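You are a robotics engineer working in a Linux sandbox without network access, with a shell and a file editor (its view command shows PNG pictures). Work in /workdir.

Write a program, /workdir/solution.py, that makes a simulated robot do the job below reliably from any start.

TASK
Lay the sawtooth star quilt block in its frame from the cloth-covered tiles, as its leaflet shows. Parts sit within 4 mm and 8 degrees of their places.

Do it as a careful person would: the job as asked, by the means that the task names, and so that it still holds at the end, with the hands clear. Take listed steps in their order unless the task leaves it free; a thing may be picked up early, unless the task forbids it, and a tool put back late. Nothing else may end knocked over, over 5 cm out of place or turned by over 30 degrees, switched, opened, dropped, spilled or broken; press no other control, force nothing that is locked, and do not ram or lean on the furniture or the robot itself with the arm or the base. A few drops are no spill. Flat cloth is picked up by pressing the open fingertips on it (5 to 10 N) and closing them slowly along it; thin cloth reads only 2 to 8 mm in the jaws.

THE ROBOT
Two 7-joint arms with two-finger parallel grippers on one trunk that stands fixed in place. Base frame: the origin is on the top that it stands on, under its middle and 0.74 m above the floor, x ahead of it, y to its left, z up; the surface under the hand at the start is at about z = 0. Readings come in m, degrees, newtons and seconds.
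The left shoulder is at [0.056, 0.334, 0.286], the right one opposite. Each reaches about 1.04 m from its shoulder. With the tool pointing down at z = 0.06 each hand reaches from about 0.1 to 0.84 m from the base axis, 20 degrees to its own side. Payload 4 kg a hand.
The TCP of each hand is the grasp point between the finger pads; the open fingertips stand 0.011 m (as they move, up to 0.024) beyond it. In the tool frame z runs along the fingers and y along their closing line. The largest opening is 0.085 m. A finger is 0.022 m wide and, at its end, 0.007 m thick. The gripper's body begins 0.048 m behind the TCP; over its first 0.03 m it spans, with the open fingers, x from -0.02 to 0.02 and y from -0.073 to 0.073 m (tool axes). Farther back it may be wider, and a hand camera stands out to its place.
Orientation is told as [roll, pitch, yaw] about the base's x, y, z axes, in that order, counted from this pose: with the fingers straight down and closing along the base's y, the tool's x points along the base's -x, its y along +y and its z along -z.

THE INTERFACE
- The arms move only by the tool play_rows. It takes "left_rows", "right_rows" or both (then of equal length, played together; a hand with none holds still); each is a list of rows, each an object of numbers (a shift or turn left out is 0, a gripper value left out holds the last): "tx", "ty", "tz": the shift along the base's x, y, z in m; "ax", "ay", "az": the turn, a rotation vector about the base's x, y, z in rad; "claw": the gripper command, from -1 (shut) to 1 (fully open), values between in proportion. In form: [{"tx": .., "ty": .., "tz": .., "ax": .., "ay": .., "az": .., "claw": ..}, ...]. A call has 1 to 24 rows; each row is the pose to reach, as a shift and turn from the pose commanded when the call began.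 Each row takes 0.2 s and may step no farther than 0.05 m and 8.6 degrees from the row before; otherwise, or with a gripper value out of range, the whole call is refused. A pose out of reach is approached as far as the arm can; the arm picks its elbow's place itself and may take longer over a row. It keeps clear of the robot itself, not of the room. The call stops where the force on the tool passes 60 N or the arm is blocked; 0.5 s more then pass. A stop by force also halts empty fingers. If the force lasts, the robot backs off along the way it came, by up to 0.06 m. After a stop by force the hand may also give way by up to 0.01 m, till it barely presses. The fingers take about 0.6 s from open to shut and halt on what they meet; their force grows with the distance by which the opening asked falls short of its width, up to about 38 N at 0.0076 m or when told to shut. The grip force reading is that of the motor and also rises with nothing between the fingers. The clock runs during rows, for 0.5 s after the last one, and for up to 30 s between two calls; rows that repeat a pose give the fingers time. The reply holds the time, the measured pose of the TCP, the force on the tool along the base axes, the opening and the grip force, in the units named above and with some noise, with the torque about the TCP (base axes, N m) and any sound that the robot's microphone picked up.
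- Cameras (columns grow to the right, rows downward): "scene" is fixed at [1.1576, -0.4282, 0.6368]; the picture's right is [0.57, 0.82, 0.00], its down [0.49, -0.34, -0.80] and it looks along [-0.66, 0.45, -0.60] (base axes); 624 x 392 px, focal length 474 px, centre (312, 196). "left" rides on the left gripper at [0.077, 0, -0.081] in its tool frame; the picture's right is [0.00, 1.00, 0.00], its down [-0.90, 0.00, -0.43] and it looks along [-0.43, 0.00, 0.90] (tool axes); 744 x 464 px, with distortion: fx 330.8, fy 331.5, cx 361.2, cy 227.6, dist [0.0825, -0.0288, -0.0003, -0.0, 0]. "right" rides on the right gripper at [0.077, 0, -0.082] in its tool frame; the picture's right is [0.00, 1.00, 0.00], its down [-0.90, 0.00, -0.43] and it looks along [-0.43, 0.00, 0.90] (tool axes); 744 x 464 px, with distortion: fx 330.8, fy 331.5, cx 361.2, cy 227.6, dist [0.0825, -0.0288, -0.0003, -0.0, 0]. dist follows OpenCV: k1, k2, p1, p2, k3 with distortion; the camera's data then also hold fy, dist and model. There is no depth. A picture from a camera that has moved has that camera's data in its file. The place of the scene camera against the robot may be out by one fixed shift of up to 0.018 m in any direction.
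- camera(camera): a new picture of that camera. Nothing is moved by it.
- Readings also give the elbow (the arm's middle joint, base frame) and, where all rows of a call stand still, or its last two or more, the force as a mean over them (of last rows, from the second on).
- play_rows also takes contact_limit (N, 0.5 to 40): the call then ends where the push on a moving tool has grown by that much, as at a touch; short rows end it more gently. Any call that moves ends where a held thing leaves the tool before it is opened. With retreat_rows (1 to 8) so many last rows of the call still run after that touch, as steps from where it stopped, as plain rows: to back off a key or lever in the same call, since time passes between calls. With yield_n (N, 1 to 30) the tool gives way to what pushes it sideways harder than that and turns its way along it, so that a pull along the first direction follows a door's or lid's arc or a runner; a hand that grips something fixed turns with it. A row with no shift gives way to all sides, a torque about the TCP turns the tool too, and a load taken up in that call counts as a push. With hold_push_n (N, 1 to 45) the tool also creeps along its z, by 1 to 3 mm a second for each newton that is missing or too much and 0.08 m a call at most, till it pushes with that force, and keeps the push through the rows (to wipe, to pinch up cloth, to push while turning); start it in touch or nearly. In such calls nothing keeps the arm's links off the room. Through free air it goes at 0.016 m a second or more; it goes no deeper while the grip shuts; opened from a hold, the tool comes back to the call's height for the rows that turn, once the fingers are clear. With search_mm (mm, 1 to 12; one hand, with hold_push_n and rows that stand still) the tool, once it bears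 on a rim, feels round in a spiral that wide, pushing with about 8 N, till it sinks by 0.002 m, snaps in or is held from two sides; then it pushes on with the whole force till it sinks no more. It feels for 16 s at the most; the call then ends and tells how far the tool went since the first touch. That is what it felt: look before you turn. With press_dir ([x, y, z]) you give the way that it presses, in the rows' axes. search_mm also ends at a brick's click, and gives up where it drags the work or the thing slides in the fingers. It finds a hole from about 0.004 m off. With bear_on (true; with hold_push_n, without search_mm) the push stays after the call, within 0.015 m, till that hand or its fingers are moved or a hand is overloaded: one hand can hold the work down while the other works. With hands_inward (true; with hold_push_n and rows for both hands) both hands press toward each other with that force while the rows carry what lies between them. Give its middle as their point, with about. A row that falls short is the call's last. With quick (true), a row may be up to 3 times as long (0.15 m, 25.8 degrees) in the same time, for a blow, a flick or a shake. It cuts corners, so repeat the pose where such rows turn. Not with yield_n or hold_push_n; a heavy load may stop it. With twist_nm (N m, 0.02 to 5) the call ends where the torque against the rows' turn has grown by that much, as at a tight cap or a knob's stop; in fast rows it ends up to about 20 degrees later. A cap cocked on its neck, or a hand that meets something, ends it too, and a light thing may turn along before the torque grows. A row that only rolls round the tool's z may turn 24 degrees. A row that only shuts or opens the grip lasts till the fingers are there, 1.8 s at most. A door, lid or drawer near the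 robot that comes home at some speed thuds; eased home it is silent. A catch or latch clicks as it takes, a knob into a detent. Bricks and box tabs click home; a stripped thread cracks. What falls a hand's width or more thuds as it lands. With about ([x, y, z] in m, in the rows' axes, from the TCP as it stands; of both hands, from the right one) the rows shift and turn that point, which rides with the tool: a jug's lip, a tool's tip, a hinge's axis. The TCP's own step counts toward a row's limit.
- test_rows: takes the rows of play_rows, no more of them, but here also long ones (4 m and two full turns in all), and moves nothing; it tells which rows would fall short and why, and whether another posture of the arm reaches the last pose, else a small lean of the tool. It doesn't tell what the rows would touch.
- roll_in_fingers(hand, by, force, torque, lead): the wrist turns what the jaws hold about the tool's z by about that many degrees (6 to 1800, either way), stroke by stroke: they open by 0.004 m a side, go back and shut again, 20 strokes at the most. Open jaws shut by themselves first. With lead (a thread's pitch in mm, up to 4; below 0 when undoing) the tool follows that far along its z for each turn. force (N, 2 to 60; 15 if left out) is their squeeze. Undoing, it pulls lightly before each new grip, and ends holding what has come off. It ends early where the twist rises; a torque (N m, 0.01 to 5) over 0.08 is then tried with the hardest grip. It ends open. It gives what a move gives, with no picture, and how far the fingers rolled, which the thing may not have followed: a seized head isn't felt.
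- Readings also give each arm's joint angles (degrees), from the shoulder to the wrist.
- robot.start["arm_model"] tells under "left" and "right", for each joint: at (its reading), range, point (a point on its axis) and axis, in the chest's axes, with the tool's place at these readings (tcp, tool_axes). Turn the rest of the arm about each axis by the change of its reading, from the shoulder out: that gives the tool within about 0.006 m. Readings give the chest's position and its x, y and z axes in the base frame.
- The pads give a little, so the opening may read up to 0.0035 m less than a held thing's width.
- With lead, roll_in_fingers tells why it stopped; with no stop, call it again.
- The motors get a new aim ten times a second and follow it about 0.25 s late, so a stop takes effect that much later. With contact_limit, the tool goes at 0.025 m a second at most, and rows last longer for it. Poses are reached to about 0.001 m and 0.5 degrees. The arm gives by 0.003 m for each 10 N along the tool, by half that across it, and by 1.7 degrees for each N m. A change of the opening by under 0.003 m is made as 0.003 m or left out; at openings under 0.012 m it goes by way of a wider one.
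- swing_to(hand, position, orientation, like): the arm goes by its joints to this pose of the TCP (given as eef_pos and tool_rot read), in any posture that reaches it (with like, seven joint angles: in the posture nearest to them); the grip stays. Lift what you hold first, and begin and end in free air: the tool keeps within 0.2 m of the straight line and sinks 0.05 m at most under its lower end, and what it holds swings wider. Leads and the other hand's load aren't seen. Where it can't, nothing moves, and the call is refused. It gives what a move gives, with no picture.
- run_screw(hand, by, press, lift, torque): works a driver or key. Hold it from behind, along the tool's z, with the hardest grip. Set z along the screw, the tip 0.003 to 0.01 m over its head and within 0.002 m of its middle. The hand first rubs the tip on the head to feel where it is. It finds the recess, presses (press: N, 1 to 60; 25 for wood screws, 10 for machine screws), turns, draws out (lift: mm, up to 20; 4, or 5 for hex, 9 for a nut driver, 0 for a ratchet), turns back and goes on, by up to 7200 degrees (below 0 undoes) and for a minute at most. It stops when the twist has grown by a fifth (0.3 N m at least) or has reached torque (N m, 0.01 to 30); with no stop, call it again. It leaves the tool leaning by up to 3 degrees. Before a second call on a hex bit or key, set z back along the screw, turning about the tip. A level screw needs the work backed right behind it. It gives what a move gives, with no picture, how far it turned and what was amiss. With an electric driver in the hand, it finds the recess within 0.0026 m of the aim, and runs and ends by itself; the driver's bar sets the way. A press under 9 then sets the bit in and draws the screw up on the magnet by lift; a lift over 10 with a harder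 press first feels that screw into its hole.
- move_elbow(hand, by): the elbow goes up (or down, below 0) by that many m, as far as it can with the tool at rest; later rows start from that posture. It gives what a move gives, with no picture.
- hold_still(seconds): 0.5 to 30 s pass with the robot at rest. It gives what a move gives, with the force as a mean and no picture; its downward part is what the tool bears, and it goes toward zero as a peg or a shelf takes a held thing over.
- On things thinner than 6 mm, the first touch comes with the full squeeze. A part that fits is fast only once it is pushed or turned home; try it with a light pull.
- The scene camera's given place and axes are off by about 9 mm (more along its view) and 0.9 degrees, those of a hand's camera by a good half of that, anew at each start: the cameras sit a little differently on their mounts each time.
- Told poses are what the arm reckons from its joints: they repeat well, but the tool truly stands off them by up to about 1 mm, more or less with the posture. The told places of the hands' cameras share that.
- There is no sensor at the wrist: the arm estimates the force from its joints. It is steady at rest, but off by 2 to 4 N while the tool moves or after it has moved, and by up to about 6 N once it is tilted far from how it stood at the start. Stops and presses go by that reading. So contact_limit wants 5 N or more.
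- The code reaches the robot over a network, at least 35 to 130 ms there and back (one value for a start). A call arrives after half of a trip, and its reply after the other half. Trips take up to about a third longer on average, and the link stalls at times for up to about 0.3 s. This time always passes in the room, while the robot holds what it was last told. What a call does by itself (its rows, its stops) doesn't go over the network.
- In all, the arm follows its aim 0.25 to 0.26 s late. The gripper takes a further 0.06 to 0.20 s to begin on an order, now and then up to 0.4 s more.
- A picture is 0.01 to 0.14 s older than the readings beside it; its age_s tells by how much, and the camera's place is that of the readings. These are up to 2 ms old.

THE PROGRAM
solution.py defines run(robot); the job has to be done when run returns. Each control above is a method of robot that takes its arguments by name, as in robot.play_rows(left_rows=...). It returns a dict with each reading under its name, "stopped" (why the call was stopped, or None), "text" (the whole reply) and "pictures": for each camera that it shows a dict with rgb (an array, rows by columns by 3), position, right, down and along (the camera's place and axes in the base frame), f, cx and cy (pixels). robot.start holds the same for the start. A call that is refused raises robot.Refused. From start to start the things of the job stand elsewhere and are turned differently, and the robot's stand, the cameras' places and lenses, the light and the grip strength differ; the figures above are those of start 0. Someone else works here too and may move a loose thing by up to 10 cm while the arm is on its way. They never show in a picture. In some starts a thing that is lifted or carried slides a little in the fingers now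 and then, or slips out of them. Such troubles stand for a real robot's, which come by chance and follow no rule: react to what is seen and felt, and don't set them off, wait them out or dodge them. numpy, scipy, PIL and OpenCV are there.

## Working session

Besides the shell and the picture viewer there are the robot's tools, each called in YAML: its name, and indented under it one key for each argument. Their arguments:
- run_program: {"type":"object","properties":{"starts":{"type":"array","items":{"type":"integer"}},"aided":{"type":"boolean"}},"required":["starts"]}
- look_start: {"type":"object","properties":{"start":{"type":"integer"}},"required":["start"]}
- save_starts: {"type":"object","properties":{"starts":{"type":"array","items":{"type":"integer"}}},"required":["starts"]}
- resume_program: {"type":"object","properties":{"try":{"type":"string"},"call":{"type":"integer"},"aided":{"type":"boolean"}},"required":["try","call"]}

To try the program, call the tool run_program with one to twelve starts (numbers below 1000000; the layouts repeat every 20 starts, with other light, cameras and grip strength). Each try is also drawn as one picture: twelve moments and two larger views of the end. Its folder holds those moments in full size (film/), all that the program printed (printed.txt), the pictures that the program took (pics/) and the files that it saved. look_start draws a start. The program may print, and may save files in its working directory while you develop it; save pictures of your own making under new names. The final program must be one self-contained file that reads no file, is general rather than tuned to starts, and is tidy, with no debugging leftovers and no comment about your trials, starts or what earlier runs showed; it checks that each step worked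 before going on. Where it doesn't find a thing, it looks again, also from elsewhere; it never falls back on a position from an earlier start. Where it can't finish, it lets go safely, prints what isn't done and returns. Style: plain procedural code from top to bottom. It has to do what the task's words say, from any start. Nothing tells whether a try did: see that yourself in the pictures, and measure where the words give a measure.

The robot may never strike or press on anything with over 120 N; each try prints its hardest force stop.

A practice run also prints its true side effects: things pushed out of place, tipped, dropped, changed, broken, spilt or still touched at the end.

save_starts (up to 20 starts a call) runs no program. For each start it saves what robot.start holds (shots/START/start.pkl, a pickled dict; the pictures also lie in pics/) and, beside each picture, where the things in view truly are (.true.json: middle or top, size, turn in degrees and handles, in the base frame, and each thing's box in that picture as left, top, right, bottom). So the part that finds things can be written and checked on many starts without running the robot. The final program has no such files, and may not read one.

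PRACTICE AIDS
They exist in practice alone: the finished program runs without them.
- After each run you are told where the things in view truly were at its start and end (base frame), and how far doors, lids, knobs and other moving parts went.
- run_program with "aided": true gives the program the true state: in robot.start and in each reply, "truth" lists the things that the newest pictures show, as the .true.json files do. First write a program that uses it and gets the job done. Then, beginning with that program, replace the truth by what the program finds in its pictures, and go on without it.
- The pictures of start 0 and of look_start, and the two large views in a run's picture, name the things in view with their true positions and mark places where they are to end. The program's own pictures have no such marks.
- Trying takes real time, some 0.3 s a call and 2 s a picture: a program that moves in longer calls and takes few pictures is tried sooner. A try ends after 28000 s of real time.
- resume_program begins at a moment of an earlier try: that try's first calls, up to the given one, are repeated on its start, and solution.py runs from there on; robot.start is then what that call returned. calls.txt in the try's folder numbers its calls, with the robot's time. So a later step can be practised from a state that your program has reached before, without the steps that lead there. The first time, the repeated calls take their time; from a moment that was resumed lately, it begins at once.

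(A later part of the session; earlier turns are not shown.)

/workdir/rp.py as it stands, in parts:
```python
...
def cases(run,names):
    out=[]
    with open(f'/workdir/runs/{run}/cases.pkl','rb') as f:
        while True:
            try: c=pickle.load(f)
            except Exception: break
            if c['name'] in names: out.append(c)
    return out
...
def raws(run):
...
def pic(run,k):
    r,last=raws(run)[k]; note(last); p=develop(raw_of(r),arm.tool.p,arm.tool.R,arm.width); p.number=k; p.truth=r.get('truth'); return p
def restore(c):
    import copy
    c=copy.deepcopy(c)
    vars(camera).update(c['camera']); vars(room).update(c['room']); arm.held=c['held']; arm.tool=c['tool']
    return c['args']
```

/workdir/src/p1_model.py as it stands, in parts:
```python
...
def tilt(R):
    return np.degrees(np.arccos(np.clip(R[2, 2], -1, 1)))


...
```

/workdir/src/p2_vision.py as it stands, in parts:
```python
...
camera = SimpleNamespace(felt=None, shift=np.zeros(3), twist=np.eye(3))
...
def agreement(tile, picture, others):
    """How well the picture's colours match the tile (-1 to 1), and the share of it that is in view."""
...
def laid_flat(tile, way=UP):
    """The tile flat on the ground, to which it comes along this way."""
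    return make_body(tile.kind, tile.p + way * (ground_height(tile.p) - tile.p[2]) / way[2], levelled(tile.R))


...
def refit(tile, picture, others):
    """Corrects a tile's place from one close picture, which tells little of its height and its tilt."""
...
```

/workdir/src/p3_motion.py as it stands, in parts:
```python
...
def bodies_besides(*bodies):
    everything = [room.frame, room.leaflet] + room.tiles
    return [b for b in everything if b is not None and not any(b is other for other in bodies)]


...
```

```bash
cd /workdir && sed -n 1,330p src/p4_task.py
```

```text
# ---------------------------------------------------------------- looking about

# Tool positions, yaws, leans and bearings from which the table is searched.
SURVEY = [(0.42, -0.05, 0, 0, 0), (0.3, -0.12, 0, 0, 0), (0.22, -0.06, 0, 15, 180), (0.21, 0.08, 30, 20, 170),
          (0.36, 0.06, -30, 0, 0), (0.58, -0.08, 0, 0, 0), (0.68, 0.04, 0, 15, 25), (0.8, -0.1, 0, 30, 15),
          (0.82, 0.05, 20, 40, 25)]
WIDER_SURVEY = [(0.85, -0.22, 0, 35, 5), (0.62, -0.24, 0, 0, 0), (0.4, -0.26, 30, 0, 0), (0.26, -0.16, 90, 0, 0),
                (0.22, 0.12, 80, 20, 130), (0.42, 0.08, 20, 10, 70), (0.6, 0.08, 40, 15, 50), (0.78, 0.12, 30, 40, 35)]


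def survey(stations):
    return [look() for x, y, *direction in stations if travel(tool_pose([x, y, 0.2], pointing(*direction)), OPEN)]


def look_at(target, distance, count):
    """Pictures of a point from so many different directions."""
    pictures, around = [], obstacles(target)
    sight = unit(np.array([-0.25, 0, 1]))
    poses = [tool_pose(target - R @ (CAMERA_PLACE + sight * distance), R)
             for R in (pointing(yaw, lean) for yaw in range(0, 360, 20) for lean in (-25, -10, 5, 20, 35, 50))]
    poses = [pose for pose in poses if joint_room(pose) > 8 and clearance(pose, OPEN, around) > 0.02]
    for _ in range(count + 4):
        fresh = [pose for pose in poses if all(unit(target - p.p) @ pose.R @ sight < 0.9 for p in pictures)]
        if len(pictures) == count or not fresh:
            break
        pose = min(fresh, key=lambda pose: effort(arm.tool, pose) + 2 * tilt(pose.R @ DOWN))
        poses = [other for other in poses if other is not pose]
        if travel(pose, OPEN):
            pictures.append(look())
    return pictures


def effort(start, goal):
    return np.abs(joint_angles(goal) - joint_angles(start))[[0, 3, 4, 5, 6]].sum()


def find_and_calibrate():
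    """Finds the frame and corrects the camera on it; returns the pictures taken."""
    for x, y in ((0.53, 0.03), (0.36, 0.03), (0.68, 0.0), (0.53, -0.12)):
        if not travel(tool_pose([x, y, 0.21], pointing(90)), OPEN):
            continue
        camera.felt, camera.shift, camera.twist = None, np.zeros(3), np.eye(3)
        pictures = [look()]
        frame = find_frame(pictures[0], np.array([x, y, 0]), 0.18)
        if frame is None:
            continue
        for dx, dy, z, *direction in ((0.02, -0.03, 0.15, 135), (-0.03, 0.01, 0.14, 50), (0.03, -0.05, 0.16, 10, 25),
                                      (-0.01, 0.01, 0.14, -35), (-0.03, -0.04, 0.15, -90, 15, 135)):
            if travel(tool_pose(frame.p * [1, 1, 0] + [dx, dy, z], pointing(*direction))):
                pictures.append(look())
        if calibrate(frame, pictures):
            room.frame = frame
            return pictures
    raise Setback("the frame was not found")


def get_bearings():
    """Finds the frame, the table, the board, the leaflet and the tiles."""
    pictures = find_and_calibrate() + survey(SURVEY)
    room.table = find_table(pictures)
    room.board = find_board(pictures, room.frame)
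    room.leaflet = find_leaflet(pictures, room.board)
    add_missing_tiles(pictures)


def missing(kind):
    return COUNT[kind] - sum(tile.kind == kind for tile in room.tiles)


def remember(tile):
    tile.refused, tile.inspected = [], False
    room.tiles.append(tile)


def add_missing_tiles(pictures):
    """Looks for the tiles whose places aren't known: first in the open slots, then everywhere."""
    for slot in open_slots():
        tile, others = compose(room.frame, slot.snug), bodies_besides()
        if missing(slot.kind) and not any(same_place(tile, other) for other in room.tiles):
            views = views_of(tile, pictures, others)
            if views and agreement(tile, views[0], others)[0] > 0.35:
                rate(tile, views, others, slack_of(1.5, 1, 2, 3))
                if tile.quality > 0.62:
                    remember(tile)
    for kind in ("yellow", "red", "blue", "cream"):
        for tile in find_tiles(kind, missing(kind), pictures, bodies_besides()) if missing(kind) else []:
            remember(tile)


def forget(tile):
    room.tiles = [other for other in room.tiles if other is not tile]


def forget_absent_tiles(picture):
    for tile in room.tiles:
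        if np.linalg.norm(tile.p - picture.p) < 0.35:
            colours, in_view = agreement(tile, picture, bodies_besides(tile) + held_tile())
            if in_view > 0.7 and colours < 0.1:
                forget(tile)


def look_again(target, count=2):
    """Brings what is known of the tiles around a point up to date."""
    pictures = look_at(np.r_[target[:2], 0.015], 0.24, count)
    for picture in pictures:
        if gap(target, room.frame.p) < 0.12:
            measure_frame(picture)
        forget_absent_tiles(picture)
    add_missing_tiles(pictures)


def inspect(tile):
    """Takes a close look from several sides at a tile whose pose is in doubt."""
    pictures = look_at(placed(tile, PLATE * UP), 0.19, 3)
    forget(tile)
    known = len(room.tiles)
    add_missing_tiles(pictures)
    for found in room.tiles[known:]:
        found.inspected = True


def in_frame(tile):
    return np.abs(corners_of(relative(room.frame, tile))[:, :2]).max(axis=1).min() < FRAME_INNER + 1 * MM


def measure_frame(picture):
    """Corrects the frame's pose, and with it that of the tiles in it. Tells whether it was seen."""
    others = [body for body in room.tiles] + held_tile()
    frame = shifted(room.frame, 0)
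    if fit(frame, [picture], others, slack_of(2, 0.3, 0.01, 1), (6, 4, 2, 2)) < 0.5:
        frame = find_frame(picture, room.frame.p, 0.12)
        if frame is None or fit(frame, [picture], held_tile(), slack_of(5, 0.3, 0.01, 3), (12, 8, 5, 3, 2)) < 0.5:
            return False
        frame.R = nearest_twin("frame", frame.R, room.frame.R)
    frame.p[2], frame.R = BOARD_TOP, levelled(frame.R)
    for tile in filter(in_frame, room.tiles):
        moved = compose(frame, relative(room.frame, tile))
        tile.p, tile.R = moved.p, moved.R
    room.frame = frame
    return True


def sits_in(tile, slot):
    if tile.kind != slot.kind:
        return False
    own = relative(room.frame, tile)
    return (np.linalg.norm(own.p - slot.p) < 3 * MM and tilt(own.R) < 4
            and angle(nearest_twin(tile.kind, own.R, slot.R).T @ slot.R) < 5.5)


def open_slots():
    return [slot for slot in SLOTS if not any(sits_in(tile, slot) for tile in room.tiles)]


def loose_tiles():
    return [tile for tile in room.tiles if not any(sits_in(tile, slot) for slot in SLOTS)]


# ---------------------------------------------------------------- choosing a grasp

GAPE = 21 * MM          # the opening with which the fingers go round a knob or a plate
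STAND_OFF = 0.05        # from a grasp back to where its picture is taken
CARRY_HEIGHT = 0.056    # of a carried tile's lowest corner


def make_grasp(tip, R, part, cost):
    """A tool pose in a tile's axes, from the place of the shut fingertips."""
    grasp = tool_pose(tip - R[:, 2] * finger_reach(2 * KNOB_RADIUS), R)
    grasp.part, grasp.cost = part, cost
    return grasp


def knob_grasps(leans):
    """Grasps of the knob, leaning about the line along which the fingers close.

    The fingertips go beyond the knob's axis, the farther the safer, and may stay higher above the plate.
    """
    for lean in leans:
        from_side = abs(lean) > 50
        for beyond, higher in product((3, 4.5, 6), (0, 3)) if from_side else [(min(abs(lean) / 7, 6), 0)]:
            tip = np.array([np.sign(lean) * beyond, 0, 11.5 + 11 * np.sin(np.radians(abs(lean))) + higher]) * MM
            cost = 0.6 * abs(lean) + 5 * higher + from_side * 18 * (6 - beyond)
            for yaw in range(0, 360, 10):
                yield make_grasp(turn(UP, yaw) @ tip, pointing(yaw, lean), "knob", cost)


def plate_grasps(tile):
    """Grasps of the plate by its faces, beside the knob, for a tile that lies on its side."""
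    cells = ground_grid([0, 0], [0.04, 0.04], 1.5 * MM, PLATE / 2).reshape(-1, 3)
    cells = cells[(cells @ PLANES[tile.kind][0][:, :3].T + PLANES[tile.kind][0][:, 3]).max(axis=1) < 0]
    for heading in range(0, 360, 10):
        z = turn(UP, heading) @ EX
        if (tile.R @ z)[2] > -0.47:
            continue
        for y in (UP, -UP):
            R = np.c_[np.cross(y, z), y, z]
            own = (cells - PLATE / 2 * UP) @ R
            first = own[:, 2].min()
            for across, deep in ((a * MM, d * MM) for a in (-20, -14, -7, 0, 7, 14, 20) for d in (7, 11, 15, 19, 23)):
                area = np.sum((np.abs(own[:, 0] - across) < 10.5 * MM) & (own[:, 2] < first + deep)) * 1.5 ** 2
                if area > 45 and np.hypot(max(abs(across) - 11 * MM, 0), min(first + deep, 0)) > KNOB_RADIUS + 1.5 * MM:
                    yield make_grasp(PLATE / 2 * UP + R @ [across, 0, first + deep], R, "plate", 4000 / area)


def backed_off(pose, distance=STAND_OFF):
    return shifted(pose, -distance * pose.R[:, 2])


def lifted(pose, held, height=CARRY_HEIGHT):
    """The pose, raised or lowered till the held tile's lowest corner is at this height."""
    return shifted(pose, UP * (height - corners_of(compose(pose, held))[:, 2].min()))


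def around_tile(tile, part):
    """The obstacles for a grasp of this part of a tile, with the rest of the tile among them."""
    around, cloud = obstacles(tile.p, tile), CLOUD[tile.kind]
    rest = cloud[:-len(KNOB_CLOUD)] if part == "knob" else KNOB_CLOUD
    around.cloud = np.r_[around.cloud, placed(tile, rest)]
    return around


def pose_cost(pose, held, around, width):
    """The cost of taking up or setting down a tile in this tool pose; infinite where it can't be done."""
    joints = joint_room(pose)
    if joints > 2:
        joints = min(joints, joint_room(backed_off(pose)), joint_room(lifted(pose, held)))
    if joints <= 2:
        return np.inf
    free = clearance(pose, width, around)
    if free < 1 * MM:
        return np.inf
    return 250 / joints + 100 * MM / min(free, 6 * MM) + 0.4 * tilt(pose.R @ DOWN)


def possible_grasps(tile, grasps):
    """Those of the grasps that fit the tile where it lies, each with its cost, the cheapest first."""
    around = {part: around_tile(tile, part) for part in ("knob", "plate")}
    found = []
    for grasp in grasps:
        pose = compose(tile, grasp)
        if tilt(pose.R @ DOWN) > 62 or any(angle(pose.R.T @ R) < 14 for R in tile.refused):
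            continue
        grasp.held = relative(grasp, make_body(tile.kind, np.zeros(3), np.eye(3)))
        grasp.cost += pose_cost(pose, grasp.held, around[grasp.part], GAPE) + 0.03 * effort(arm.tool, pose)
        grasp.cost += 200 * max(0, 0.25 - gap(backed_off(pose, 0.2).p, room.post.p))
        if grasp.cost < np.inf:
            found.append(grasp)
    return sorted(found, key=lambda grasp: grasp.cost)


def holding(target, held):
    """The tool pose that puts the held tile at the target."""
    R = target.R @ held.R.T
    return tool_pose(target.p - R @ held.p, R)


def plan_laying(tile, slots):
    """The best grasp with which the tile goes straight into one of the slots, and that slot's pose."""
    if tilt(tile.R) > 50:
        return None
    around, best, least = obstacles(room.frame.p, tile), None, np.inf
    targets = [(slot, turn(UP, a)) for slot in slots for a in range(0, 360, PERIOD[tile.kind])]
    for grasp in possible_grasps(tile, knob_grasps((0, -10, 10, -20, 20, -30, 30, 40))):
        if grasp.cost + 25 > least:
            break
        for slot, twist in targets:
            pose = compose(room.frame, compose(make_body("tool", slot.p, slot.R @ twist), grasp))
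            cost = grasp.cost + pose_cost(pose, grasp.held, around, 18 * MM) + 0.03 * effort(compose(tile, grasp), pose)
            if cost < least:
                best, least = (grasp, slot), cost
    return best


def free_spots(tile):
    """Level places on the table or the board with room around them, the handiest first."""
    spots = []
    for p in ground_grid([0.55, -0.06], [0.3, 0.18], 0.06, 0).reshape(-1, 3):
        levels = [ground_height(p + np.r_[offset, 0]) for offset in circle(0.055, 8)]
        crowded = any(gap(p, other.p) < 0.1 for other in room.tiles if other is not tile)
        if min(levels) == max(levels) and not crowded and gap(p, room.frame.p) > 0.18 and on_table(p - 0.06 * EY):
            spots.append(p + levels[0] * UP)
    return sorted(spots, key=lambda p: gap(p, [0.5, -0.18]))


def plan_setting_down(held, spots, tile=None):
    """The cost and the tool pose for setting a held tile down so that it ends as upright as may be."""
    axis = held.R[:, 2]
    best, least = None, np.inf
    for spot in spots[:14]:
        around = obstacles(spot, tile)
        for lean in sorted({min(tilt(DOWN @ held.R), limit) for limit in (0, 45, 52, 58)}, reverse=True):
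            posture = turn(unit(np.cross(DOWN @ axis, UP)), lean) @ DOWN
            slant = tilt(posture @ held.R)
            base = 100 * gap(spot, [0.5, -0.18]) + (slant if slant < 38 else 150 if lean == 0 else np.inf)
            for yaw in range(0, 360, 20) if base < least else ():
                R = turn(UP, yaw) @ posture
                pose = lifted(tool_pose(spot - R @ held.p, R), held, spot[2])
                cost = base + pose_cost(pose, held, around, GAPE) + 0.05 * effort(arm.tool, pose)
                if cost < least:
                    best, least = pose, cost
        if best is not None and least < 100 * gap(spot, [0.5, -0.18]) + 110:
            break
    return least, best


def plan_restaging(tile):
    """The best grasp with which to take the tile to a free spot and leave it more upright there."""
    leans = (0, 15, 30, 45, 55) if tilt(tile.R) < 50 else (30, 45, 60, 75, 90)
    grasps = list(knob_grasps(sorted({sign * lean for lean in leans for sign in (-1, 1)})))
    grasps = possible_grasps(tile, grasps + (list(plate_grasps(tile)) if tilt(tile.R) > 50 else []))
    spots, best, least, tried = free_spots(tile), None, np.inf, set()
    for grasp in grasps:
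        style = (grasp.part, *np.round(grasp.held.R[:, 2] * 10), round(corners_of(grasp.held)[:, 2].max() / 0.01))
        if grasp.cost + 40 > least or len(tried) == 12:
            break
        if style not in tried:
            tried.add(style)
            cost = grasp.cost + plan_setting_down(grasp.held, spots, tile)[0]
            if cost < least:
                best, least = grasp, cost
    return best


# ---------------------------------------------------------------- taking up and setting down

def take_hold(tile, grasp):
    """Looks at the tile from close by and grips it. Returns False where the plan has to be made anew."""
    planned = compose(tile, grasp)
```

```bash
cd /workdir && sed -n 331,640p src/p4_task.py; cat tail.py
```

```text
    raised = lifted(planned, grasp.held)
    way_out = any(routes(raised, easy_pose(raised), 2 * KNOB_RADIUS, grasp.held))
    if not (way_out and travel(backed_off(planned), GAPE, then=[planned, raised])):
        tile.refused.append(planned.R)
        return False
    picture = look()
    if in_frame(tile):
        measure_frame(picture)
    refit(tile, picture, bodies_besides(tile))
    if tile.quality < 0.5:
        forget(tile)
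        look_again(tile.p)
        return False
    forget_absent_tiles(picture)
    goal = compose(tile, grasp)
    if gap(goal.p, planned.p) > 6 * MM or clearance(goal, GAPE, around_tile(tile, grasp.part)) < 0:
        tile.refused.append(planned.R)
        return False

    move(backed_off(goal, 0.03), goal, touch=8)
    if np.linalg.norm(arm.tool.p - goal.p) > 2.5 * MM:
        tile.refused.append(goal.R)
        tile.inspected, tile.quality = False, 0
        raise Setback("the fingers met something on the way to the tile")
    set_fingers(0)
    thickness = 2 * KNOB_RADIUS if grasp.part == "knob" else PLATE
    if abs(arm.width - thickness) > 2.5 * MM:
        tile.refused.append(goal.R)
        tile.inspected, tile.quality = False, 0
        raise Setback("the fingers did not shut on the tile as they should")
    arm.held = relative(arm.tool, tile)
    forget(tile)
    return True


def measure_held_tile(picture):
    """Corrects the held tile's pose in the hand. Tells whether it was seen clearly.

    The pads let the tile move only in their own plane and turn about its knob. That it has slid
    or tipped in them is believed only if the picture then matches clearly better.
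    """
    expected, closing = compose(picture.tool, arm.held), picture.tool.R[:, 1]
    along = expected.R[:, 2] if abs(arm.held.R[1, 2]) < 0.7 else -picture.tool.R[:, 2]
    along = unit(along - closing * (closing @ along))
    axes, pinch = np.c_[np.cross(closing, along), closing, along], placed(expected, 19 * MM * UP)
    firm, loose = np.array([1.5 * MM, 0.6 * MM, 0.15 * MM, 0.1, 0.15, 4]), np.array([2 * MM, 0.6 * MM, 1 * MM, 0.3, 3, 4])
    best, most = None, 0
    for slack, slide, tip, spin in [(firm, 0, 0, 0), *product([loose], (0, 3, 7), (0, -12, 12), (0, -12, 12))]:
        R = turn(closing, tip) @ turn(along, spin)
        tile = make_body(expected.kind, pinch + R @ (expected.p - pinch) - slide * MM * along, R @ expected.R)
        fit(tile, [picture], [], slack, (6, 4), axes=axes)
        share = fit(tile, [picture], [], slack, (3, 2), axes=axes)
        doubt = 0 if slack is firm else 0.1 + 15 * abs((tile.p - expected.p) @ along) + 0.004 * angle(tile.R @ expected.R.T)
        if share - doubt > most:
            best, most = tile, share - doubt
        if most > 0.78:
            break
    if most > 0.4:
        arm.held = relative(picture.tool, best)
    return most > 0.4


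def let_go(width):
    """Opens the fingers, backs away, and returns the tile where it was left."""
    tile, arm.held = held_tile()[0], None
    set_fingers(width)
    move(backed_off(arm.tool, 5 * MM), backed_off(arm.tool, 0.02), backed_off(arm.tool))
    return tile


def confirm(tile, picture):
    """Notes where a tile lies that has just been left."""
    tile = laid_flat(tile) if tilt(tile.R) < 40 else tile
    refit(tile, picture, bodies_besides())
    if tile.quality > 0.6:
        remember(tile)
    else:
        look_again(tile.p)


def put_down_here():
    """Lowers the held tile till it touches what lies below, and leaves it there."""
    move(lifted(arm.tool, arm.held, -1 * MM), touch=6)
    let_go(GAPE)


def set_down():
    """Sets the held tile down on a free spot."""
    spots = free_spots(None)
    for _ in range(6):
        pose = plan_setting_down(arm.held, spots)[1]
        if pose is None:
            break
        spot = min(spots, key=lambda p: gap(p, compose(pose, arm.held).p))
        spots = [p for p in spots if p is not spot]
        if not travel(lifted(pose, arm.held), then=[pose]):
            continue
        picture = look()
        measure_held_tile(picture)
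        ground = spot + np.c_[np.r_[circle(0.02), circle(0.04)], np.zeros(32)]
        seen = labels_at(labels_without(picture, held_tile()), project(picture, ground))
        if np.sum(np.isin(seen, [RED, BLUE, YELLOW, WOOD, BROWN])) > 2:
            continue
        move(lifted(pose, arm.held, spot[2] - 1 * MM), touch=6)
        confirm(let_go(GAPE + 4 * MM), look())
        return
    put_down_here()
    look_again(arm.tool.p)


def room_in(slot):
    """The pose near the slot at which a tile has most room to go down, and its gaps to the other slots' tiles."""
    def outline(body):
        return placed(body, SOLIDS[body.kind][0][:len(OUTLINE[body.kind])])[:, :2]

    shifts = ground_grid([0, 0], [3 * MM, 3 * MM], 0.2 * MM, 0).reshape(-1, 3)
    own = outline(slot) + shifts[:, None, :2]
    tiles, gaps = list(filter(in_frame, room.tiles)), [FRAME_INNER - np.abs(own).max(axis=(1, 2))]
    for tile in tiles:
        other = outline(relative(room.frame, tile))
        sides = np.r_[own[0] - np.roll(own[0], 1, axis=0), other - np.roll(other, 1, axis=0)]
        axes = unit(sides[:, ::-1] * [1, -1]).T
        gaps.append(np.maximum((own @ axes).min(axis=1) - (other @ axes).max(axis=0),
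                               (other @ axes).min(axis=0) - (own @ axes).max(axis=1)).max(axis=1))
    best = np.argmax(np.minimum(np.min(gaps, axis=0), 2.2 * MM) - 0.1 * np.linalg.norm(shifts, axis=1))
    return shifted(slot, shifts[best]), list(zip(np.array(gaps)[1:, best], tiles))


def offset_from(tile, target):
    """How far the tile's corners are at most from where they would be at this pose in the frame."""
    own = relative(room.frame, tile)
    own.R = nearest_twin(own.kind, own.R, target.R)
    return np.linalg.norm(corners_of(own) - corners_of(target), axis=1).max()


def crowding_tile(slots):
    """The laid tile, with its own slot, that most needs a nudge to make room in these slots."""
    found = [(offset_from(tile, home.snug), tile, home) for slot in slots for space, tile in room_in(slot)[1]
             for home in SLOTS if space < (1.4 if slot.misses else 0.7) * MM and home.nudges < 2 and sits_in(tile, home)]
    offset, *worst = max(found, key=lambda entry: entry[0], default=[0])
    return worst if offset > 1.1 * MM else None


def slot_pose(target, height, like):
    """The tool pose that holds the tile this high over a pose in the frame, turned most like the given one."""
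    goal = compose(room.frame, shifted(target, height * UP))
    goal.R = nearest_twin(goal.kind, goal.R, like.R @ arm.held.R)
    return holding(goal, arm.held)


def seat(target, like):
    """Slides the held tile, just over the frame's floor, to its pose there and leaves it."""
    move(slot_pose(target, 1.5 * MM, like), slot_pose(target, -0.5 * MM, like), touch=7)
    tile = let_go(18 * MM)
    picture = look()
    measure_frame(picture)
    confirm(tile, picture)


def lay(slot):
    """Lays the held tile in its slot; where it won't go in, it is set down beside the frame."""
    around = obstacles(room.frame.p)
    poses = [holding(compose(room.frame, make_body(slot.kind, slot.p, slot.R @ turn(UP, a))), arm.held)
             for a in range(0, 360, PERIOD[slot.kind])]
    poses.sort(key=lambda pose: pose_cost(pose, arm.held, around, 18 * MM) + 0.03 * effort(arm.tool, pose))
    pose = next((pose for pose in poses if travel(lifted(pose, arm.held), then=[pose])), None)
    for _ in range(0 if pose is None else 3):
        picture = look()
        if not (measure_held_tile(picture) and measure_frame(picture)):
            break
        before, pose = pose, slot_pose(slot, 0, pose)
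        if clearance(pose, 18 * MM, obstacles(room.frame.p)) < 0:
            break
        if gap(pose.p, before.p) < 0.015:
            entry = room_in(slot)[0]
            move(slot_pose(entry, 0.032, pose), slot_pose(entry, 1.5 * MM, pose), touch=7)
            height = arm.tool.p[2] - pose.p[2]
            if height < 5 * MM:
                seat(entry if slot.kind == "yellow" else slot.snug, pose)
                return
            move(lifted(arm.tool, arm.held))
            slot.misses += 1
            if height > 2 * PLATE:
                break
        if not travel(lifted(pose, arm.held), then=[pose]):
            break
    set_down()
    measure_block()


def nudge(tile, slot):
    """Shifts a laid tile to its snug pose without taking it out."""
    slot.nudges += 1
    grasps = possible_grasps(tile, knob_grasps((0, -10, 10)))
    if grasps and take_hold(tile, grasps[0]):
        seat(slot.snug, arm.tool)


# ---------------------------------------------------------------- the job

def work_on(slots):
    """Takes one step toward filling these slots: lays a tile, makes one easier to take, or looks for one."""
    kind = slots[0].kind
    strays = [tile for tile in loose_tiles() if in_frame(tile)]
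    tiles = strays or [tile for tile in loose_tiles() if tile.kind == kind]
    if not tiles:
        search(kind)
        return
    crowding = None if strays else crowding_tile(slots)
    if crowding:
        nudge(*crowding)
        return
    for tile in sorted(tiles, key=lambda tile: (tile.kind == kind, len(tile.refused) // 6, gap(tile.p, arm.tool.p))):
        if not tile.inspected and (tile.quality < 0.7 or tilt(tile.R) > 40):
            inspect(tile)
            return
        plan = plan_laying(tile, slots) if tile.kind == kind and len(strays) < 2 else None
        grasp, slot = plan or (plan_restaging(tile), None)
        if grasp is not None:
            if take_hold(tile, grasp):
                move(shifted(arm.command, 4 * MM * UP), shifted(arm.command, 14 * MM * UP), lifted(arm.command, arm.held))
                set_down() if slot is None else lay(slot)
            return
    for tile in tiles:
        tile.refused, tile.inspected, tile.quality = [], False, 0
    raise Setback(f"no {kind} tile can be taken")


def search(kind):
    """Looks over the whole table until a loose tile of this kind turns up."""
    for stations in (SURVEY, WIDER_SURVEY):
        pictures = survey(stations)
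        for picture in pictures:
            forget_absent_tiles(picture)
        add_missing_tiles(pictures)
        if any(tile.kind == kind for tile in loose_tiles()):
            return
    raise Setback(f"a {kind} tile is nowhere to be seen")


def measure_block():
    """Measures the frame and all tiles in it anew. Tells whether the frame was seen."""
    pictures = look_at(room.frame.p, 0.21, 2)
    if not pictures or not measure_frame(pictures[0]):
        return False
    for tile in list(filter(in_frame, room.tiles)):
        others = bodies_besides(tile)
        rate(tile, views_of(tile, pictures, others) or pictures, others, slack_of(1, 1, 2, 3))
        if tile.quality < 0.45:
            forget(tile)
    add_missing_tiles(pictures)
    return True


def recover():
    """Frees the hand after a setback and looks at the place where it happened."""
    place = arm.tool.p + 0.025 * arm.tool.R[:, 2]
    if arm.held is not None and arm.width > 4 * MM:
        move(shifted(arm.tool, UP * max(lifted(arm.tool, arm.held).p[2] - arm.tool.p[2], 0)))
        set_down()
        return
    arm.held = None
    if arm.width < GAPE - 3 * MM:
        set_fingers(GAPE)
    if place[2] < CARRY_HEIGHT:
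        move(backed_off(arm.tool))
    travel(easy_pose(arm.command))
    look_again(place)


def withdraw():
    """Lets go of what the hand may still hold and takes the hand clear."""
    try:
        if arm.held is not None:
            put_down_here()
        if not travel(tool_pose([0.42, -0.2, 0.22], pointing(20)), OPEN):
            move(backed_off(arm.tool, 0.08))
    except Setback as setback:
        print("The hand could not be taken clear:", setback)


def run(robot):
    arm.robot = robot
    note(robot.start)
    arm.command = arm.tool

    done, troubled, setbacks = False, False, 0
    for _ in range(120):
        try:
            slots = open_slots()
            if room.leaflet is None:
                park_left_arm()
                get_bearings()
            elif troubled:
                recover()
            elif slots:
                work_on([slot for slot in slots if slot.kind == slots[0].kind])
            else:
                done = measure_block() and not open_slots()
            troubled = False
        except Setback as setback:
            print("Setback:", setback)
            troubled, setbacks = True, setbacks + 1
        if done or setbacks > 20:
            break

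    withdraw()
    if not done:
        unlaid = ", ".join(slot.kind for slot in open_slots())
        print(f"Not done. Tiles not in place: {unlaid}." if unlaid else "Not done: the block could not be checked.")


# ================================================================ development logging
import pickle, time, traceback
_log = None
_t0 = time.time()


def L(*a):
    t = arm.reading["time"] if arm.reading else 0
    print(f"[{t:7.1f} n{_rec.n if _rec else 0:4d} pic{_rec.pics if _rec else 0:3d}]", *a, file=_log, flush=True)


def B(b):
    if b is None:
        return "None"
    s = f"{b.kind}({b.p[0]*1000:.1f},{b.p[1]*1000:.1f},{b.p[2]*1000:.1f}"
    if b.kind == "tool":
        lean, yaw = lean_and_yaw(b.R)
        return s + f" yaw{yaw:.0f} lean{np.linalg.norm(lean):.0f})"
    Rl = levelled(b.R) if tilt(b.R) < 170 else b.R
    return s + f" yaw{np.degrees(np.arctan2(Rl[1,0], Rl[0,0])):.1f} tilt{tilt(b.R):.1f}" + (f" q{b.quality:.2f}" if hasattr(b, "quality") else "") + ")"


def S(v):
    if isinstance(v, SimpleNamespace) and hasattr(v, "kind"):
        return B(v)
    if isinstance(v, SimpleNamespace):
        return "<ns>"
    if isinstance(v, (list, tuple)):
        return "[" + ",".join(S(x) for x in v[:4]) + ("..%d" % len(v) if len(v) > 4 else "") + "]"
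    if isinstance(v, np.ndarray):
        return str(np.round(v, 4).tolist())
    if isinstance(v, float):
        return f"{v:.4g}"
    return str(v)


class _Rec:
    def __init__(self, robot):
        self.robot, self.start, self.Refused, self.n, self.pics = robot, robot.start, robot.Refused, 0, 0
        self.file = None if getattr(robot, "replay", False) is True else open("replies.pkl", "wb")
        self.dump("start", {}, robot.start)

    def dump(self, name, kw, reply):
        if self.file is None:
            return
        r = reply
        if isinstance(reply, dict):
            r = dict(reply)
            if name in ("camera", "start"):
                r["pictures"] = {k: dict(v, rgb=cv2.imencode(".png", v["rgb"])[1].tobytes()) for k, v in reply["pictures"].items()}
            else:
                r["pictures"] = {}
        pickle.dump((name, kw, r), self.file)
        self.file.flush()

    def __getattr__(self, name):
        def call(**kw):
            self.n += 1
            self.pics += name == "camera"
            try:
                reply = getattr(self.robot, name)(**kw)
            except self.Refused as e:
                self.dump(name, kw, str(e))
                L("   REFUSED", name, str(e)[:300])
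                raise
            self.dump(name, kw, reply)
            if name == "test_rows" and "every row is in reach" not in reply["text"]:
                L("   test_rows:", reply["text"][:400].replace("\n", " "))
            if name == "play_rows":
                f = reply["right_contact_force"]
                if reply["stopped"] or np.linalg.norm(f) > 8:
                    L("   stop:", reply["stopped"], "F", f, "at", reply["right_eef_pos"])
                if "sound" in reply["text"].lower() or "thud" in reply["text"].lower() or "hear" in reply["text"].lower():
                    L("   TEXT:", reply["text"][:300].replace("\n", " "))
            return reply
        return call


_rec, _depth, _cases = None, [0], None
_develop = develop


def develop(*a):
    picture = _develop(*a)
    picture.number = _rec.pics
    return picture


def _light(v):
    if isinstance(v, SimpleNamespace):
        if hasattr(v, "rgb"):
            return v.number
        return SimpleNamespace(**{k: _light(x) for k, x in vars(v).items()})
    return [_light(x) for x in v] if isinstance(v, list) else v


def _wrap(name, after=None):
    inner = globals()[name]

    def outer(*a, **k):
        pad = "  " * _depth[0]
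        L(pad + ">", name, *[S(x) for x in a])
        _depth[0] += 1
        if name in ("measure_held_tile", "confirm", "measure_frame", "take_hold", "add_missing_tiles", "lay", "set_down", "measure_block", "work_on"):
            pickle.dump(dict(name=name, n=_rec.n, pic=_rec.pics, args=[_light(x) for x in a], held=_light(arm.held), tool=_light(arm.tool),
                             room={k: _light(v) for k, v in vars(room).items()}, camera=dict(vars(camera))), _cases)
            _cases.flush()
        t = time.process_time()
        try:
            r = inner(*a, **k)
        except Setback as e:
            L(pad + "!", name, "Setback:", e)
            raise
        finally:
            _depth[0] -= 1
        L(pad + "<", name, S(r), after(*a) if after else "", f"cpu{time.process_time() - t:.1f}")
        return r
    globals()[name] = outer


def _held(*a):
    h = arm.held
    return "" if h is None else f"held p{np.round(h.p * 1000, 1).tolist()} r{np.round(rotvec(h.R), 1).tolist()} world {B(held_tile()[0])} w{arm.width * 1000:.1f}"


def _own(tile, *a):
    return B(tile) + (" inframe " + B(relative(room.frame, tile)) if in_frame(tile) else "")


for _name, _after in dict(
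        find_and_calibrate=lambda: f"{B(room.frame)} cam {S(camera.shift)} {S(rotvec(camera.twist))}",
        add_missing_tiles=lambda *a: f"{len(room.tiles)} tiles: " + " ".join(B(t) for t in loose_tiles()),
        look_again=None, inspect=None, measure_frame=lambda *a: B(room.frame), plan_laying=None, plan_restaging=None,
        nudge=None, seat=None, crowding_tile=None, measure_block=lambda: " ".join(B(relative(room.frame, t)) + f"{t.quality:.2f}" for t in room.tiles if in_frame(t)),
        take_hold=lambda t, g: B(t) + " " + _held(), measure_held_tile=_held, let_go=None, confirm=_own, set_down=None, roomiest_shift=None,
        lay=None, work_on=None, search=None, check_block=None, recover=None, withdraw=None, forget=None,
        travel=lambda *a: B(arm.tool), move=lambda *a: B(arm.tool) + f" F{arm.reading['right_contact_force']}").items():
    if _name in globals():
        _wrap(_name, _after)
_run = run


def run(robot):
    global _log, _rec, _cases
    _cases = open(robot.casename if getattr(robot, "replay", False) is True else "cases.pkl", "wb")
    _log = open(getattr(robot, "logname", "log.txt") if getattr(robot, "replay", False) is True else "log.txt", "w")
    _rec = _Rec(robot)
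    try:
        _run(_rec)
    except BaseException:
        L(traceback.format_exc())
        raise
    finally:
        if room.frame is not None:
            L("END", B(room.frame), "board", B(room.board), "leaflet", B(room.leaflet))
            for t in room.tiles:
                L("   ", _own(t))
        L("real seconds", time.time() - _t0)
```

```bash
cd /workdir; ls; ls runs 2>/dev/null | tail -30; cat fin.py; cat ev.sh; cat lg.sh; cat ed.py
```

```text
base.py
build.sh
dev.py
dim.py
ed.py
ev.sh
fin.py
lg.sh
mont.py
pics
replay.py
rp.py
runs
shots
solution.py
src
start0
t1.py
t10.py
t11.py
t12.py
t13.py
t14.py
t2.py
t20.py
t21.py
t22.py
t23.py
t24.py
t25.py
t26.py
t27.py
t28.py
t29.py
t3.py
t30.py
t31.py
t32.py
t33.py
t34.py
t35.py
t36.py
t4.py
t5.py
t6.py
t7.py
t8.py
t9.py
tail.py
truths.txt
v
005_start12
005_start18
005_start2
005_start4
006_start1
006_start3
007_start1
007_start3
008_start0
008_start2
008_start5
008_start6
008_start7
008_start8
009_start0
009_start10
009_start11
009_start12
009_start14
009_start18
010_start101
010_start102
010_start103
010_start104
010_start109
010_start113
010_start115
010_start116
010_start117
010_start119
import sys
exec(open('rp.py').read())
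names={'large square tile':'yellow','small square tile':'blue','small triangle tile':'red','large triangle tile':'cream'}
def mid(b): return placed(b,(CORNERS[b.kind].min(0)+CORNERS[b.kind].max(0))/2)
ims=[]
for run in sys.argv[1:]:
    log=open(f'runs/{run}/log.txt').read()
    own=[]
    for m in re.finditer(r'inframe (\w+)\(([-\d.]+),([-\d.]+),([-\d.]+) yaw([-\d.]+) tilt([\d.]+)',log[log.rfind('END'):]):
        k=m.group(1); x,y,z,a,t=map(float,m.groups()[1:])
        s=min((s for s in SLOTS if s.kind==k),key=lambda s:gap(s.p*1e3,(x,y)))
        own.append((gap(s.p*1e3,(x,y)),abs((a-yaw_of(s.R)+PERIOD[k]/2)%PERIOD[k]-PERIOD[k]/2),t,id(s)))
    own=np.array(own); R=raws(run); last=max(R); T=[]
    for k in (last,):
        tr=R[k][0].get('truth') or []
        F=[t for t in tr if t['name']=='block frame']
        if not F: continue
        fr=make_body('frame',[*F[0]['centre'][:2],BOARD_TOP],turn(UP,F[0]['yaw']))
        for t in tr:
            if t['name'] in names:
                kd=names[t['name']]; s=min((compose(fr,s) for s in SLOTS if s.kind==kd),key=lambda s:gap(mid(s),t['centre']))
                T.append((gap(mid(s),t['centre'])*1e3,abs((t['yaw']-yaw_of(s.R)+PERIOD[kd]/2)%PERIOD[kd]-PERIOD[kd]/2),t['tilt']))
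    print(run,'own',len(set(own[:,3])),own[:,:3].max(0).round(1),'truth',len(T),np.max(T,0).round(1) if T else '')
    restore(cases(run,['measure_block'])[-1]); p=pic(run,last); u=project(p,room.frame.p)
    im=cv2.resize(cv2.getRectSubPix(p.rgb[...,::-1].copy(),(380,380),(float(u[0]),float(u[1]))),(360,360)); cv2.putText(im,run,(5,20),0,0.6,(255,255,0),2); ims.append(im)
mont(ims,'v/a.png',min(len(ims),4 if len(ims)!=10 else 5))
#!/bin/bash
# ev.sh run...: only the unusual events
for r in "$@"; do echo "=== $r"; ./lg.sh $r 50 9999 ${W:-175} | grep -vE '> (take_hold|lay |recover)|< (plan_laying \[|plan_restaging t|let_go|take_hold True|measure_held_tile True|confirm|withdraw|nudge|add_missing|measure_block)|! (lay|work_on|move|travel|set_down)|^\[ *[0-9.]* n *[0-9]* pic *[0-9]*\] (blue|red|cream|yellow)|END|withdraw|real sec|stop: touch|measure_block' ; done
#!/bin/bash
# lg.sh run_dir [from] [to]: compact log
grep -vE '> (travel|move|settle|forget|measure_|roomiest|let_go|confirm|plan_|crowding|seat|work_on|add_missing)|< (travel True|crowding_tile None|seat|move|settle|forget|work_on|lay |roomiest|measure_frame True|look_again|recover|set_down|inspect|search)' runs/$1/log.txt | sed -e 's/stopped in row \([0-9]*\) (right hand): the force on the tool changed by as much as was asked; the commanded pose now lies on the row.s line, as far along as the tool got/touch row \1/' -e 's/ cpu0\.[0-9]//' -e 's/  */ /g' | awk -v a=${2:-0} -v b=${3:-99999} '{t=$2; if ($1!="[") t=substr($1,2); if (t+0>=a && t+0<=b) print}' | cut -c1-${4:-200}
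def sub(path,pairs):
    s=open(path).read()
    for a,b in pairs:
        assert s.count(a)==1,(path,a,s.count(a))
        s=s.replace(a,b)
    open(path,'w').write(s)
def func(path,name,new):
    import re
    s=open(path).read()
    m=re.search(r'^def '+name+r'\(.*?(?=^\S|\Z)',s,re.S|re.M) if 0 else re.search(r'^def '+name+r'\([^\n]*\n(?:(?:[ \t][^\n]*)?\n)*',s,re.M)
    assert m,name
    tail='\n\n' if m.end()<len(s) else ''
    s=s[:m.start()]+((new.strip('\n')+'\n'+tail) if new else '')+s[m.end():]
    open(path,'w').write(s)
P1,P2,P3,P4=['/workdir/src/'+x for x in ('p1_model.py','p2_vision.py','p3_motion.py','p4_task.py')]
```

```bash
cd /workdir && cat rp.py; cat t9.py; cat t28.py
```

```text
"""replay helpers: recs(run) -> list of (name, kw, reply); pictures(run) -> {pic number: developed picture} with the run's calibration"""
import pickle, re, glob, cv2, numpy as np
exec(open('/workdir/dev.py').read())
def recs(run):
    out=[]
    with open(f'/workdir/runs/{run}/replies.pkl','rb') as f:
        while True:
            try: out.append(pickle.load(f))
            except Exception: break
    return out
def raw_of(r):
    raw=dict(r['pictures']['right']); raw['rgb']=cv2.imdecode(np.frombuffer(raw['rgb'],np.uint8),cv2.IMREAD_UNCHANGED); return raw
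def setup(run):
    log=open(f'/workdir/runs/{run}/log.txt').read()
    m=re.search(r'cam (\[.*?\]) (\[.*?\])',log)
    camera.shift=np.array(eval(m.group(1))); camera.twist=turn(eval(m.group(2)),1); camera.felt=None
    return log
def pictures(run,wanted):
    setup(run); out={}; k=0
    for name,kw,r in recs(run):
        if not isinstance(r,dict): continue
        if 'right_eef_pos' in r and name!='test_rows': note(r)
        if name=='camera':
            k+=1
            if k in wanted or k==1:
                out[k]=develop(raw_of(r),arm.tool.p,arm.tool.R,arm.width); out[k].reading=arm.reading
    return out
def held_from(line):
    m=re.search(r'held p(\[.*?\]) r(\[.*?\]) world (\w+)',line)
    return make_body(m.group(3),np.array(eval(m.group(1)))/1000,turn(eval(m.group(2)),1))
def cases(run,names):
    out=[]
    with open(f'/workdir/runs/{run}/cases.pkl','rb') as f:
        while True:
            try: c=pickle.load(f)
            except Exception: break
            if c['name'] in names: out.append(c)
    return out
_cache={}
def raws(run):
    if run not in _cache:
        _cache.clear(); out={}; k=0
        for name,kw,r in recs(run):
            if not isinstance(r,dict): continue
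            if 'right_eef_pos' in r and name!='test_rows': last=r
            if name=='camera': k+=1; out[k]=(r,last)
        _cache[run]=out
    return _cache[run]
def pic(run,k):
    r,last=raws(run)[k]; note(last); p=develop(raw_of(r),arm.tool.p,arm.tool.R,arm.width); p.number=k; p.truth=r.get('truth'); return p
def restore(c):
    import copy
    c=copy.deepcopy(c)
    vars(camera).update(c['camera']); vars(room).update(c['room']); arm.held=c['held']; arm.tool=c['tool']
    return c['args']
from dev import *
import sys
names={'large square tile':'yellow','small square tile':'blue','small triangle tile':'red','large triangle tile':'cream'}
out=[]
for st in map(int,sys.argv[1].split(',')):
    s,P=load(st); c,fr,bo,le=pickle.load(open(f'v/cal{st}.pkl','rb')); camera.__dict__.update(c.__dict__)
    for p in P: aim(p)
    T={}
    for x in s:
        for t in x['truth']:
            if t['name'] in names: T[tuple(t['centre'][:2])]=t
    room.table=find_table(P); room.frame=fr; room.board=bo; B=[fr,le]; t0=time.time(); line=[]
    for kind in ('yellow','red','blue','cream'):
        F=find_tiles(kind,COUNT[kind],P,B); B+=F[:COUNT[kind]]
        for b in F:
            c=placed(b,(CORNERS[kind].min(0)+CORNERS[kind].max(0))/2)
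            t=min((t for t in T.values() if names[t['name']]==kind),key=lambda t:gap(t['centre'],c))
            e=(c-t['centre'])*1e3; dy=(np.degrees(np.arctan2(b.R[1,0],b.R[0,0]))-t['yaw']+PERIOD[kind]/2)%PERIOD[kind]-PERIOD[kind]/2
            bad=np.linalg.norm(e)>2 or abs(tilt(b.R)-t['tilt'])>3 or (t['tilt']==0 and abs(dy)>2) or b.quality<.65
            if np.linalg.norm(e)>40 and kind=='red' and b.quality>.75: continue
            if bad: print('  ',kind,b.p,'q',round(b.quality,2),'tilt',round(tilt(b.R)),t['tilt'],'e',e.round(1),round(dy,1),len(b.views)); out+=[draw(v,[b],3,box=(b.p,300)) for v in (b.views*2)[:2]]
            else: line.append([np.linalg.norm(e),abs(tilt(b.R)-t['tilt']),b.quality])
        if len(F)!=COUNT[kind]: print('  COUNT',kind,len(F))
    print(st,round(time.time()-t0,1),len(line),np.mean(line,0),np.max(line,0))
    pickle.dump([make_body(b.kind,b.p,b.R) for b in B],open(f'v/bodies{st}.pkl','wb'))
if out: mont(out[:36],'v/a.png',6)
# refit on the recorded take_hold / confirm cases
import sys
exec(open('rp.py').read())
names={'large square tile':'yellow','small square tile':'blue','small triangle tile':'red','large triangle tile':'cream'}
def mid(b): return placed(b,(CORNERS[b.kind].min(0)+CORNERS[b.kind].max(0))/2)
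def err(b,t):
    return np.r_[np.round((mid(b)-t['centre'])*1e3,1),(np.degrees(np.arctan2(b.R[1,0],b.R[0,0]))-t['yaw']+PERIOD[b.kind]/2)%PERIOD[b.kind]-PERIOD[b.kind]/2,tilt(b.R)-t['tilt']].round(1)
for run in sys.argv[2:]:
    E=[];Q=[]
    for c in cases(run,[sys.argv[1]]):
        args=restore(c); tile=args[0]
        k=args[1] if sys.argv[1]=='confirm' else c['pic']+1
        if k not in raws(run): continue
        p=pic(run,k)
        if np.linalg.norm(p.p-tile.p)>0.25: continue
        others=[b for b in bodies_besides() if np.linalg.norm(b.p-tile.p)>1e-6]
        T=sorted([t for t in p.truth or [] if names.get(t['name'])==tile.kind and np.linalg.norm(mid(tile)-t['centre'])<0.015],key=lambda t:np.linalg.norm(mid(tile)-t['centre']))
        t0=tilt(tile.R); e0=err(tile,T[0]) if T else None
        if sys.argv[1]=='confirm' and t0<40: tile=laid_flat(tile)
        refit(tile,p,others); Q.append(tile.quality)
        e=err(tile,T[0]) if T else None
        if T: E.append(e)
        if tile.quality<0.75 or t0>1 or (T and np.abs(e).max()>1.6): print(run[-6:],k,tile.kind,'F' if in_frame(tile) else ' ',f't0 {t0:.0f} q{tile.quality:.2f}',e0,e)
    print(run,len(Q),'q',np.round(np.mean(Q),2),'err',np.round(np.median(E,0),1),np.round(np.std(E,0),1))
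```

```bash
cd /workdir && cat > t40.py <<'EOF'
# colour agreement and edge share per kind and run, at take_hold and confirm
import sys
exec(open('rp.py').read())
for run in sys.argv[1:]:
    A={}
    for c in cases(run,['take_hold','confirm']):
        args=restore(c); tile=args[0]
        k=args[1] if c['name']=='confirm' else c['pic']+1
        if k not in raws(run): continue
        p=pic(run,k)
        if np.linalg.norm(p.p-tile.p)>0.25: continue
        others=[b for b in bodies_besides() if np.linalg.norm(b.p-tile.p)>1e-6]
        if c['name']=='confirm' and tilt(tile.R)<40: tile=laid_flat(tile)
        refit(tile,p,others)
        col,iv=agreement(tile,p,others)
        if col<0.1: continue
        A.setdefault(tile.kind,[]).append((col,tile.quality,k))
    print(run,np.round(camera.felt,2),' '.join(f"{kd} col {np.min(v,0)[0]:.2f}/{np.mean(v,0)[0]:.2f} q {np.min(v,0)[1]:.2f}/{np.mean(v,0)[1]:.2f} @{min(v,key=lambda x:x[1])[2]};" for kd,v in sorted(A.items())),flush=True)
EOF
(timeout 550 python t40.py 010_start101 010_start102 010_start103 010_start104 010_start109 010_start113 010_start115 010_start116 > v/o1.txt 2>&1 &) ; timeout 550 python t40.py 010_start117 010_start119 009_start0 009_start10 009_start11 009_start12 009_start14 009_start18; sleep 5; cat v/o1.txt
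```

```text
010_start117 [ 0.03 -0.12  5.1 ] blue col 0.43/0.66 q 0.62/0.85 @21; cream col 0.71/0.86 q 0.86/0.95 @41; red col 0.64/0.85 q 0.75/0.91 @70; yellow col 0.92/0.93 q 0.69/0.76 @103;
010_start119 [ 0.05 -0.11  5.4 ] blue col 0.51/0.72 q 0.69/0.89 @18; cream col 0.64/0.80 q 0.87/0.94 @36; red col 0.66/0.84 q 0.81/0.95 @61; yellow col 0.90/0.93 q 0.89/0.94 @69;
009_start0 [ 0.   -0.05  4.82] blue col 0.49/0.68 q 0.66/0.87 @21; cream col 0.80/0.87 q 0.91/0.97 @28; red col 0.63/0.84 q 0.75/0.94 @48; yellow col 0.90/0.91 q 0.98/0.99 @85;
009_start10 [ 0.   -0.03  5.06] blue col 0.51/0.70 q 0.75/0.89 @18; cream col 0.79/0.87 q 0.92/0.96 @30; red col 0.66/0.88 q 0.83/0.95 @58; yellow col 0.90/0.91 q 0.97/0.98 @70;
009_start11 [ 0.04 -0.11  5.28] blue col 0.42/0.64 q 0.60/0.86 @27; cream col 0.65/0.78 q 0.87/0.94 @37; red col 0.56/0.82 q 0.78/0.95 @66; yellow col 0.93/0.94 q 1.00/1.00 @67;
009_start12 [-0.   -0.06  5.14] blue col 0.43/0.69 q 0.63/0.88 @21; cream col 0.85/0.91 q 0.91/0.95 @28; red col 0.64/0.83 q 0.63/0.90 @79; yellow col 0.68/0.80 q 0.85/0.92 @93;
009_start14 [ 0.05 -0.12  5.1 ] blue col 0.52/0.70 q 0.75/0.90 @18; cream col 0.80/0.88 q 0.93/0.95 @30; red col 0.58/0.83 q 0.83/0.94 @42; yellow col 0.93/0.93 q 0.99/1.00 @70;
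009_start18 [ 0.01 -0.06  5.06] blue col 0.57/0.72 q 0.77/0.91 @24; cream col 0.78/0.87 q 0.93/0.97 @33; red col 0.45/0.83 q 0.35/0.90 @54; yellow col 0.90/0.92 q 0.75/0.85 @86;
010_start101 [ 0.   -0.09  5.15] blue col 0.49/0.70 q 0.72/0.90 @21; cream col 0.67/0.85 q 0.93/0.96 @34; red col 0.63/0.84 q 0.77/0.93 @69; yellow col 0.93/0.93 q 0.99/0.99 @72;
010_start102 [ 0.01 -0.07  5.43] blue col 0.58/0.76 q 0.82/0.92 @27; cream col 0.54/0.76 q 0.65/0.87 @32; red col 0.65/0.83 q 0.70/0.88 @74; yellow col 0.76/0.81 q 0.68/0.69 @90;
010_start103 [ 0.03 -0.09  5.09] blue col 0.51/0.68 q 0.74/0.91 @27; cream col 0.80/0.89 q 0.95/0.98 @28; red col 0.67/0.83 q 0.87/0.95 @55; yellow col 0.94/0.94 q 0.92/0.95 @64;
010_start104 [ 0.01 -0.12  5.13] blue col 0.55/0.69 q 0.78/0.89 @18; cream col 0.77/0.86 q 0.86/0.95 @33; red col 0.65/0.84 q 0.79/0.93 @49; yellow col 0.91/0.91 q 0.88/0.94 @78;
010_start109 [-0.   -0.05  5.15] blue col 0.57/0.75 q 0.84/0.96 @24; cream col 0.75/0.84 q 0.88/0.95 @28; red col 0.58/0.81 q 0.83/0.96 @51; yellow col 0.89/0.91 q 0.89/0.93 @69;
010_start113 [ 0.04 -0.11  5.12] blue col 0.45/0.68 q 0.59/0.85 @18; cream col 0.74/0.86 q 0.83/0.91 @41; red col 0.62/0.83 q 0.79/0.89 @69; yellow col 0.90/0.92 q 0.73/0.76 @72;
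010_start115 [ 0.03 -0.08  5.17] blue col 0.56/0.74 q 0.83/0.93 @27; cream col 0.63/0.80 q 0.83/0.94 @42; red col 0.64/0.81 q 0.76/0.96 @51; yellow col 0.82/0.82 q 0.99/1.00 @69;
010_start116 [ 0.02 -0.06  5.37] blue col 0.46/0.70 q 0.68/0.91 @27; cream col 0.13/0.71 q 0.10/0.84 @41; red col 0.65/0.83 q 0.63/0.93 @59; yellow col 0.90/0.91 q 0.64/0.78 @76;
```

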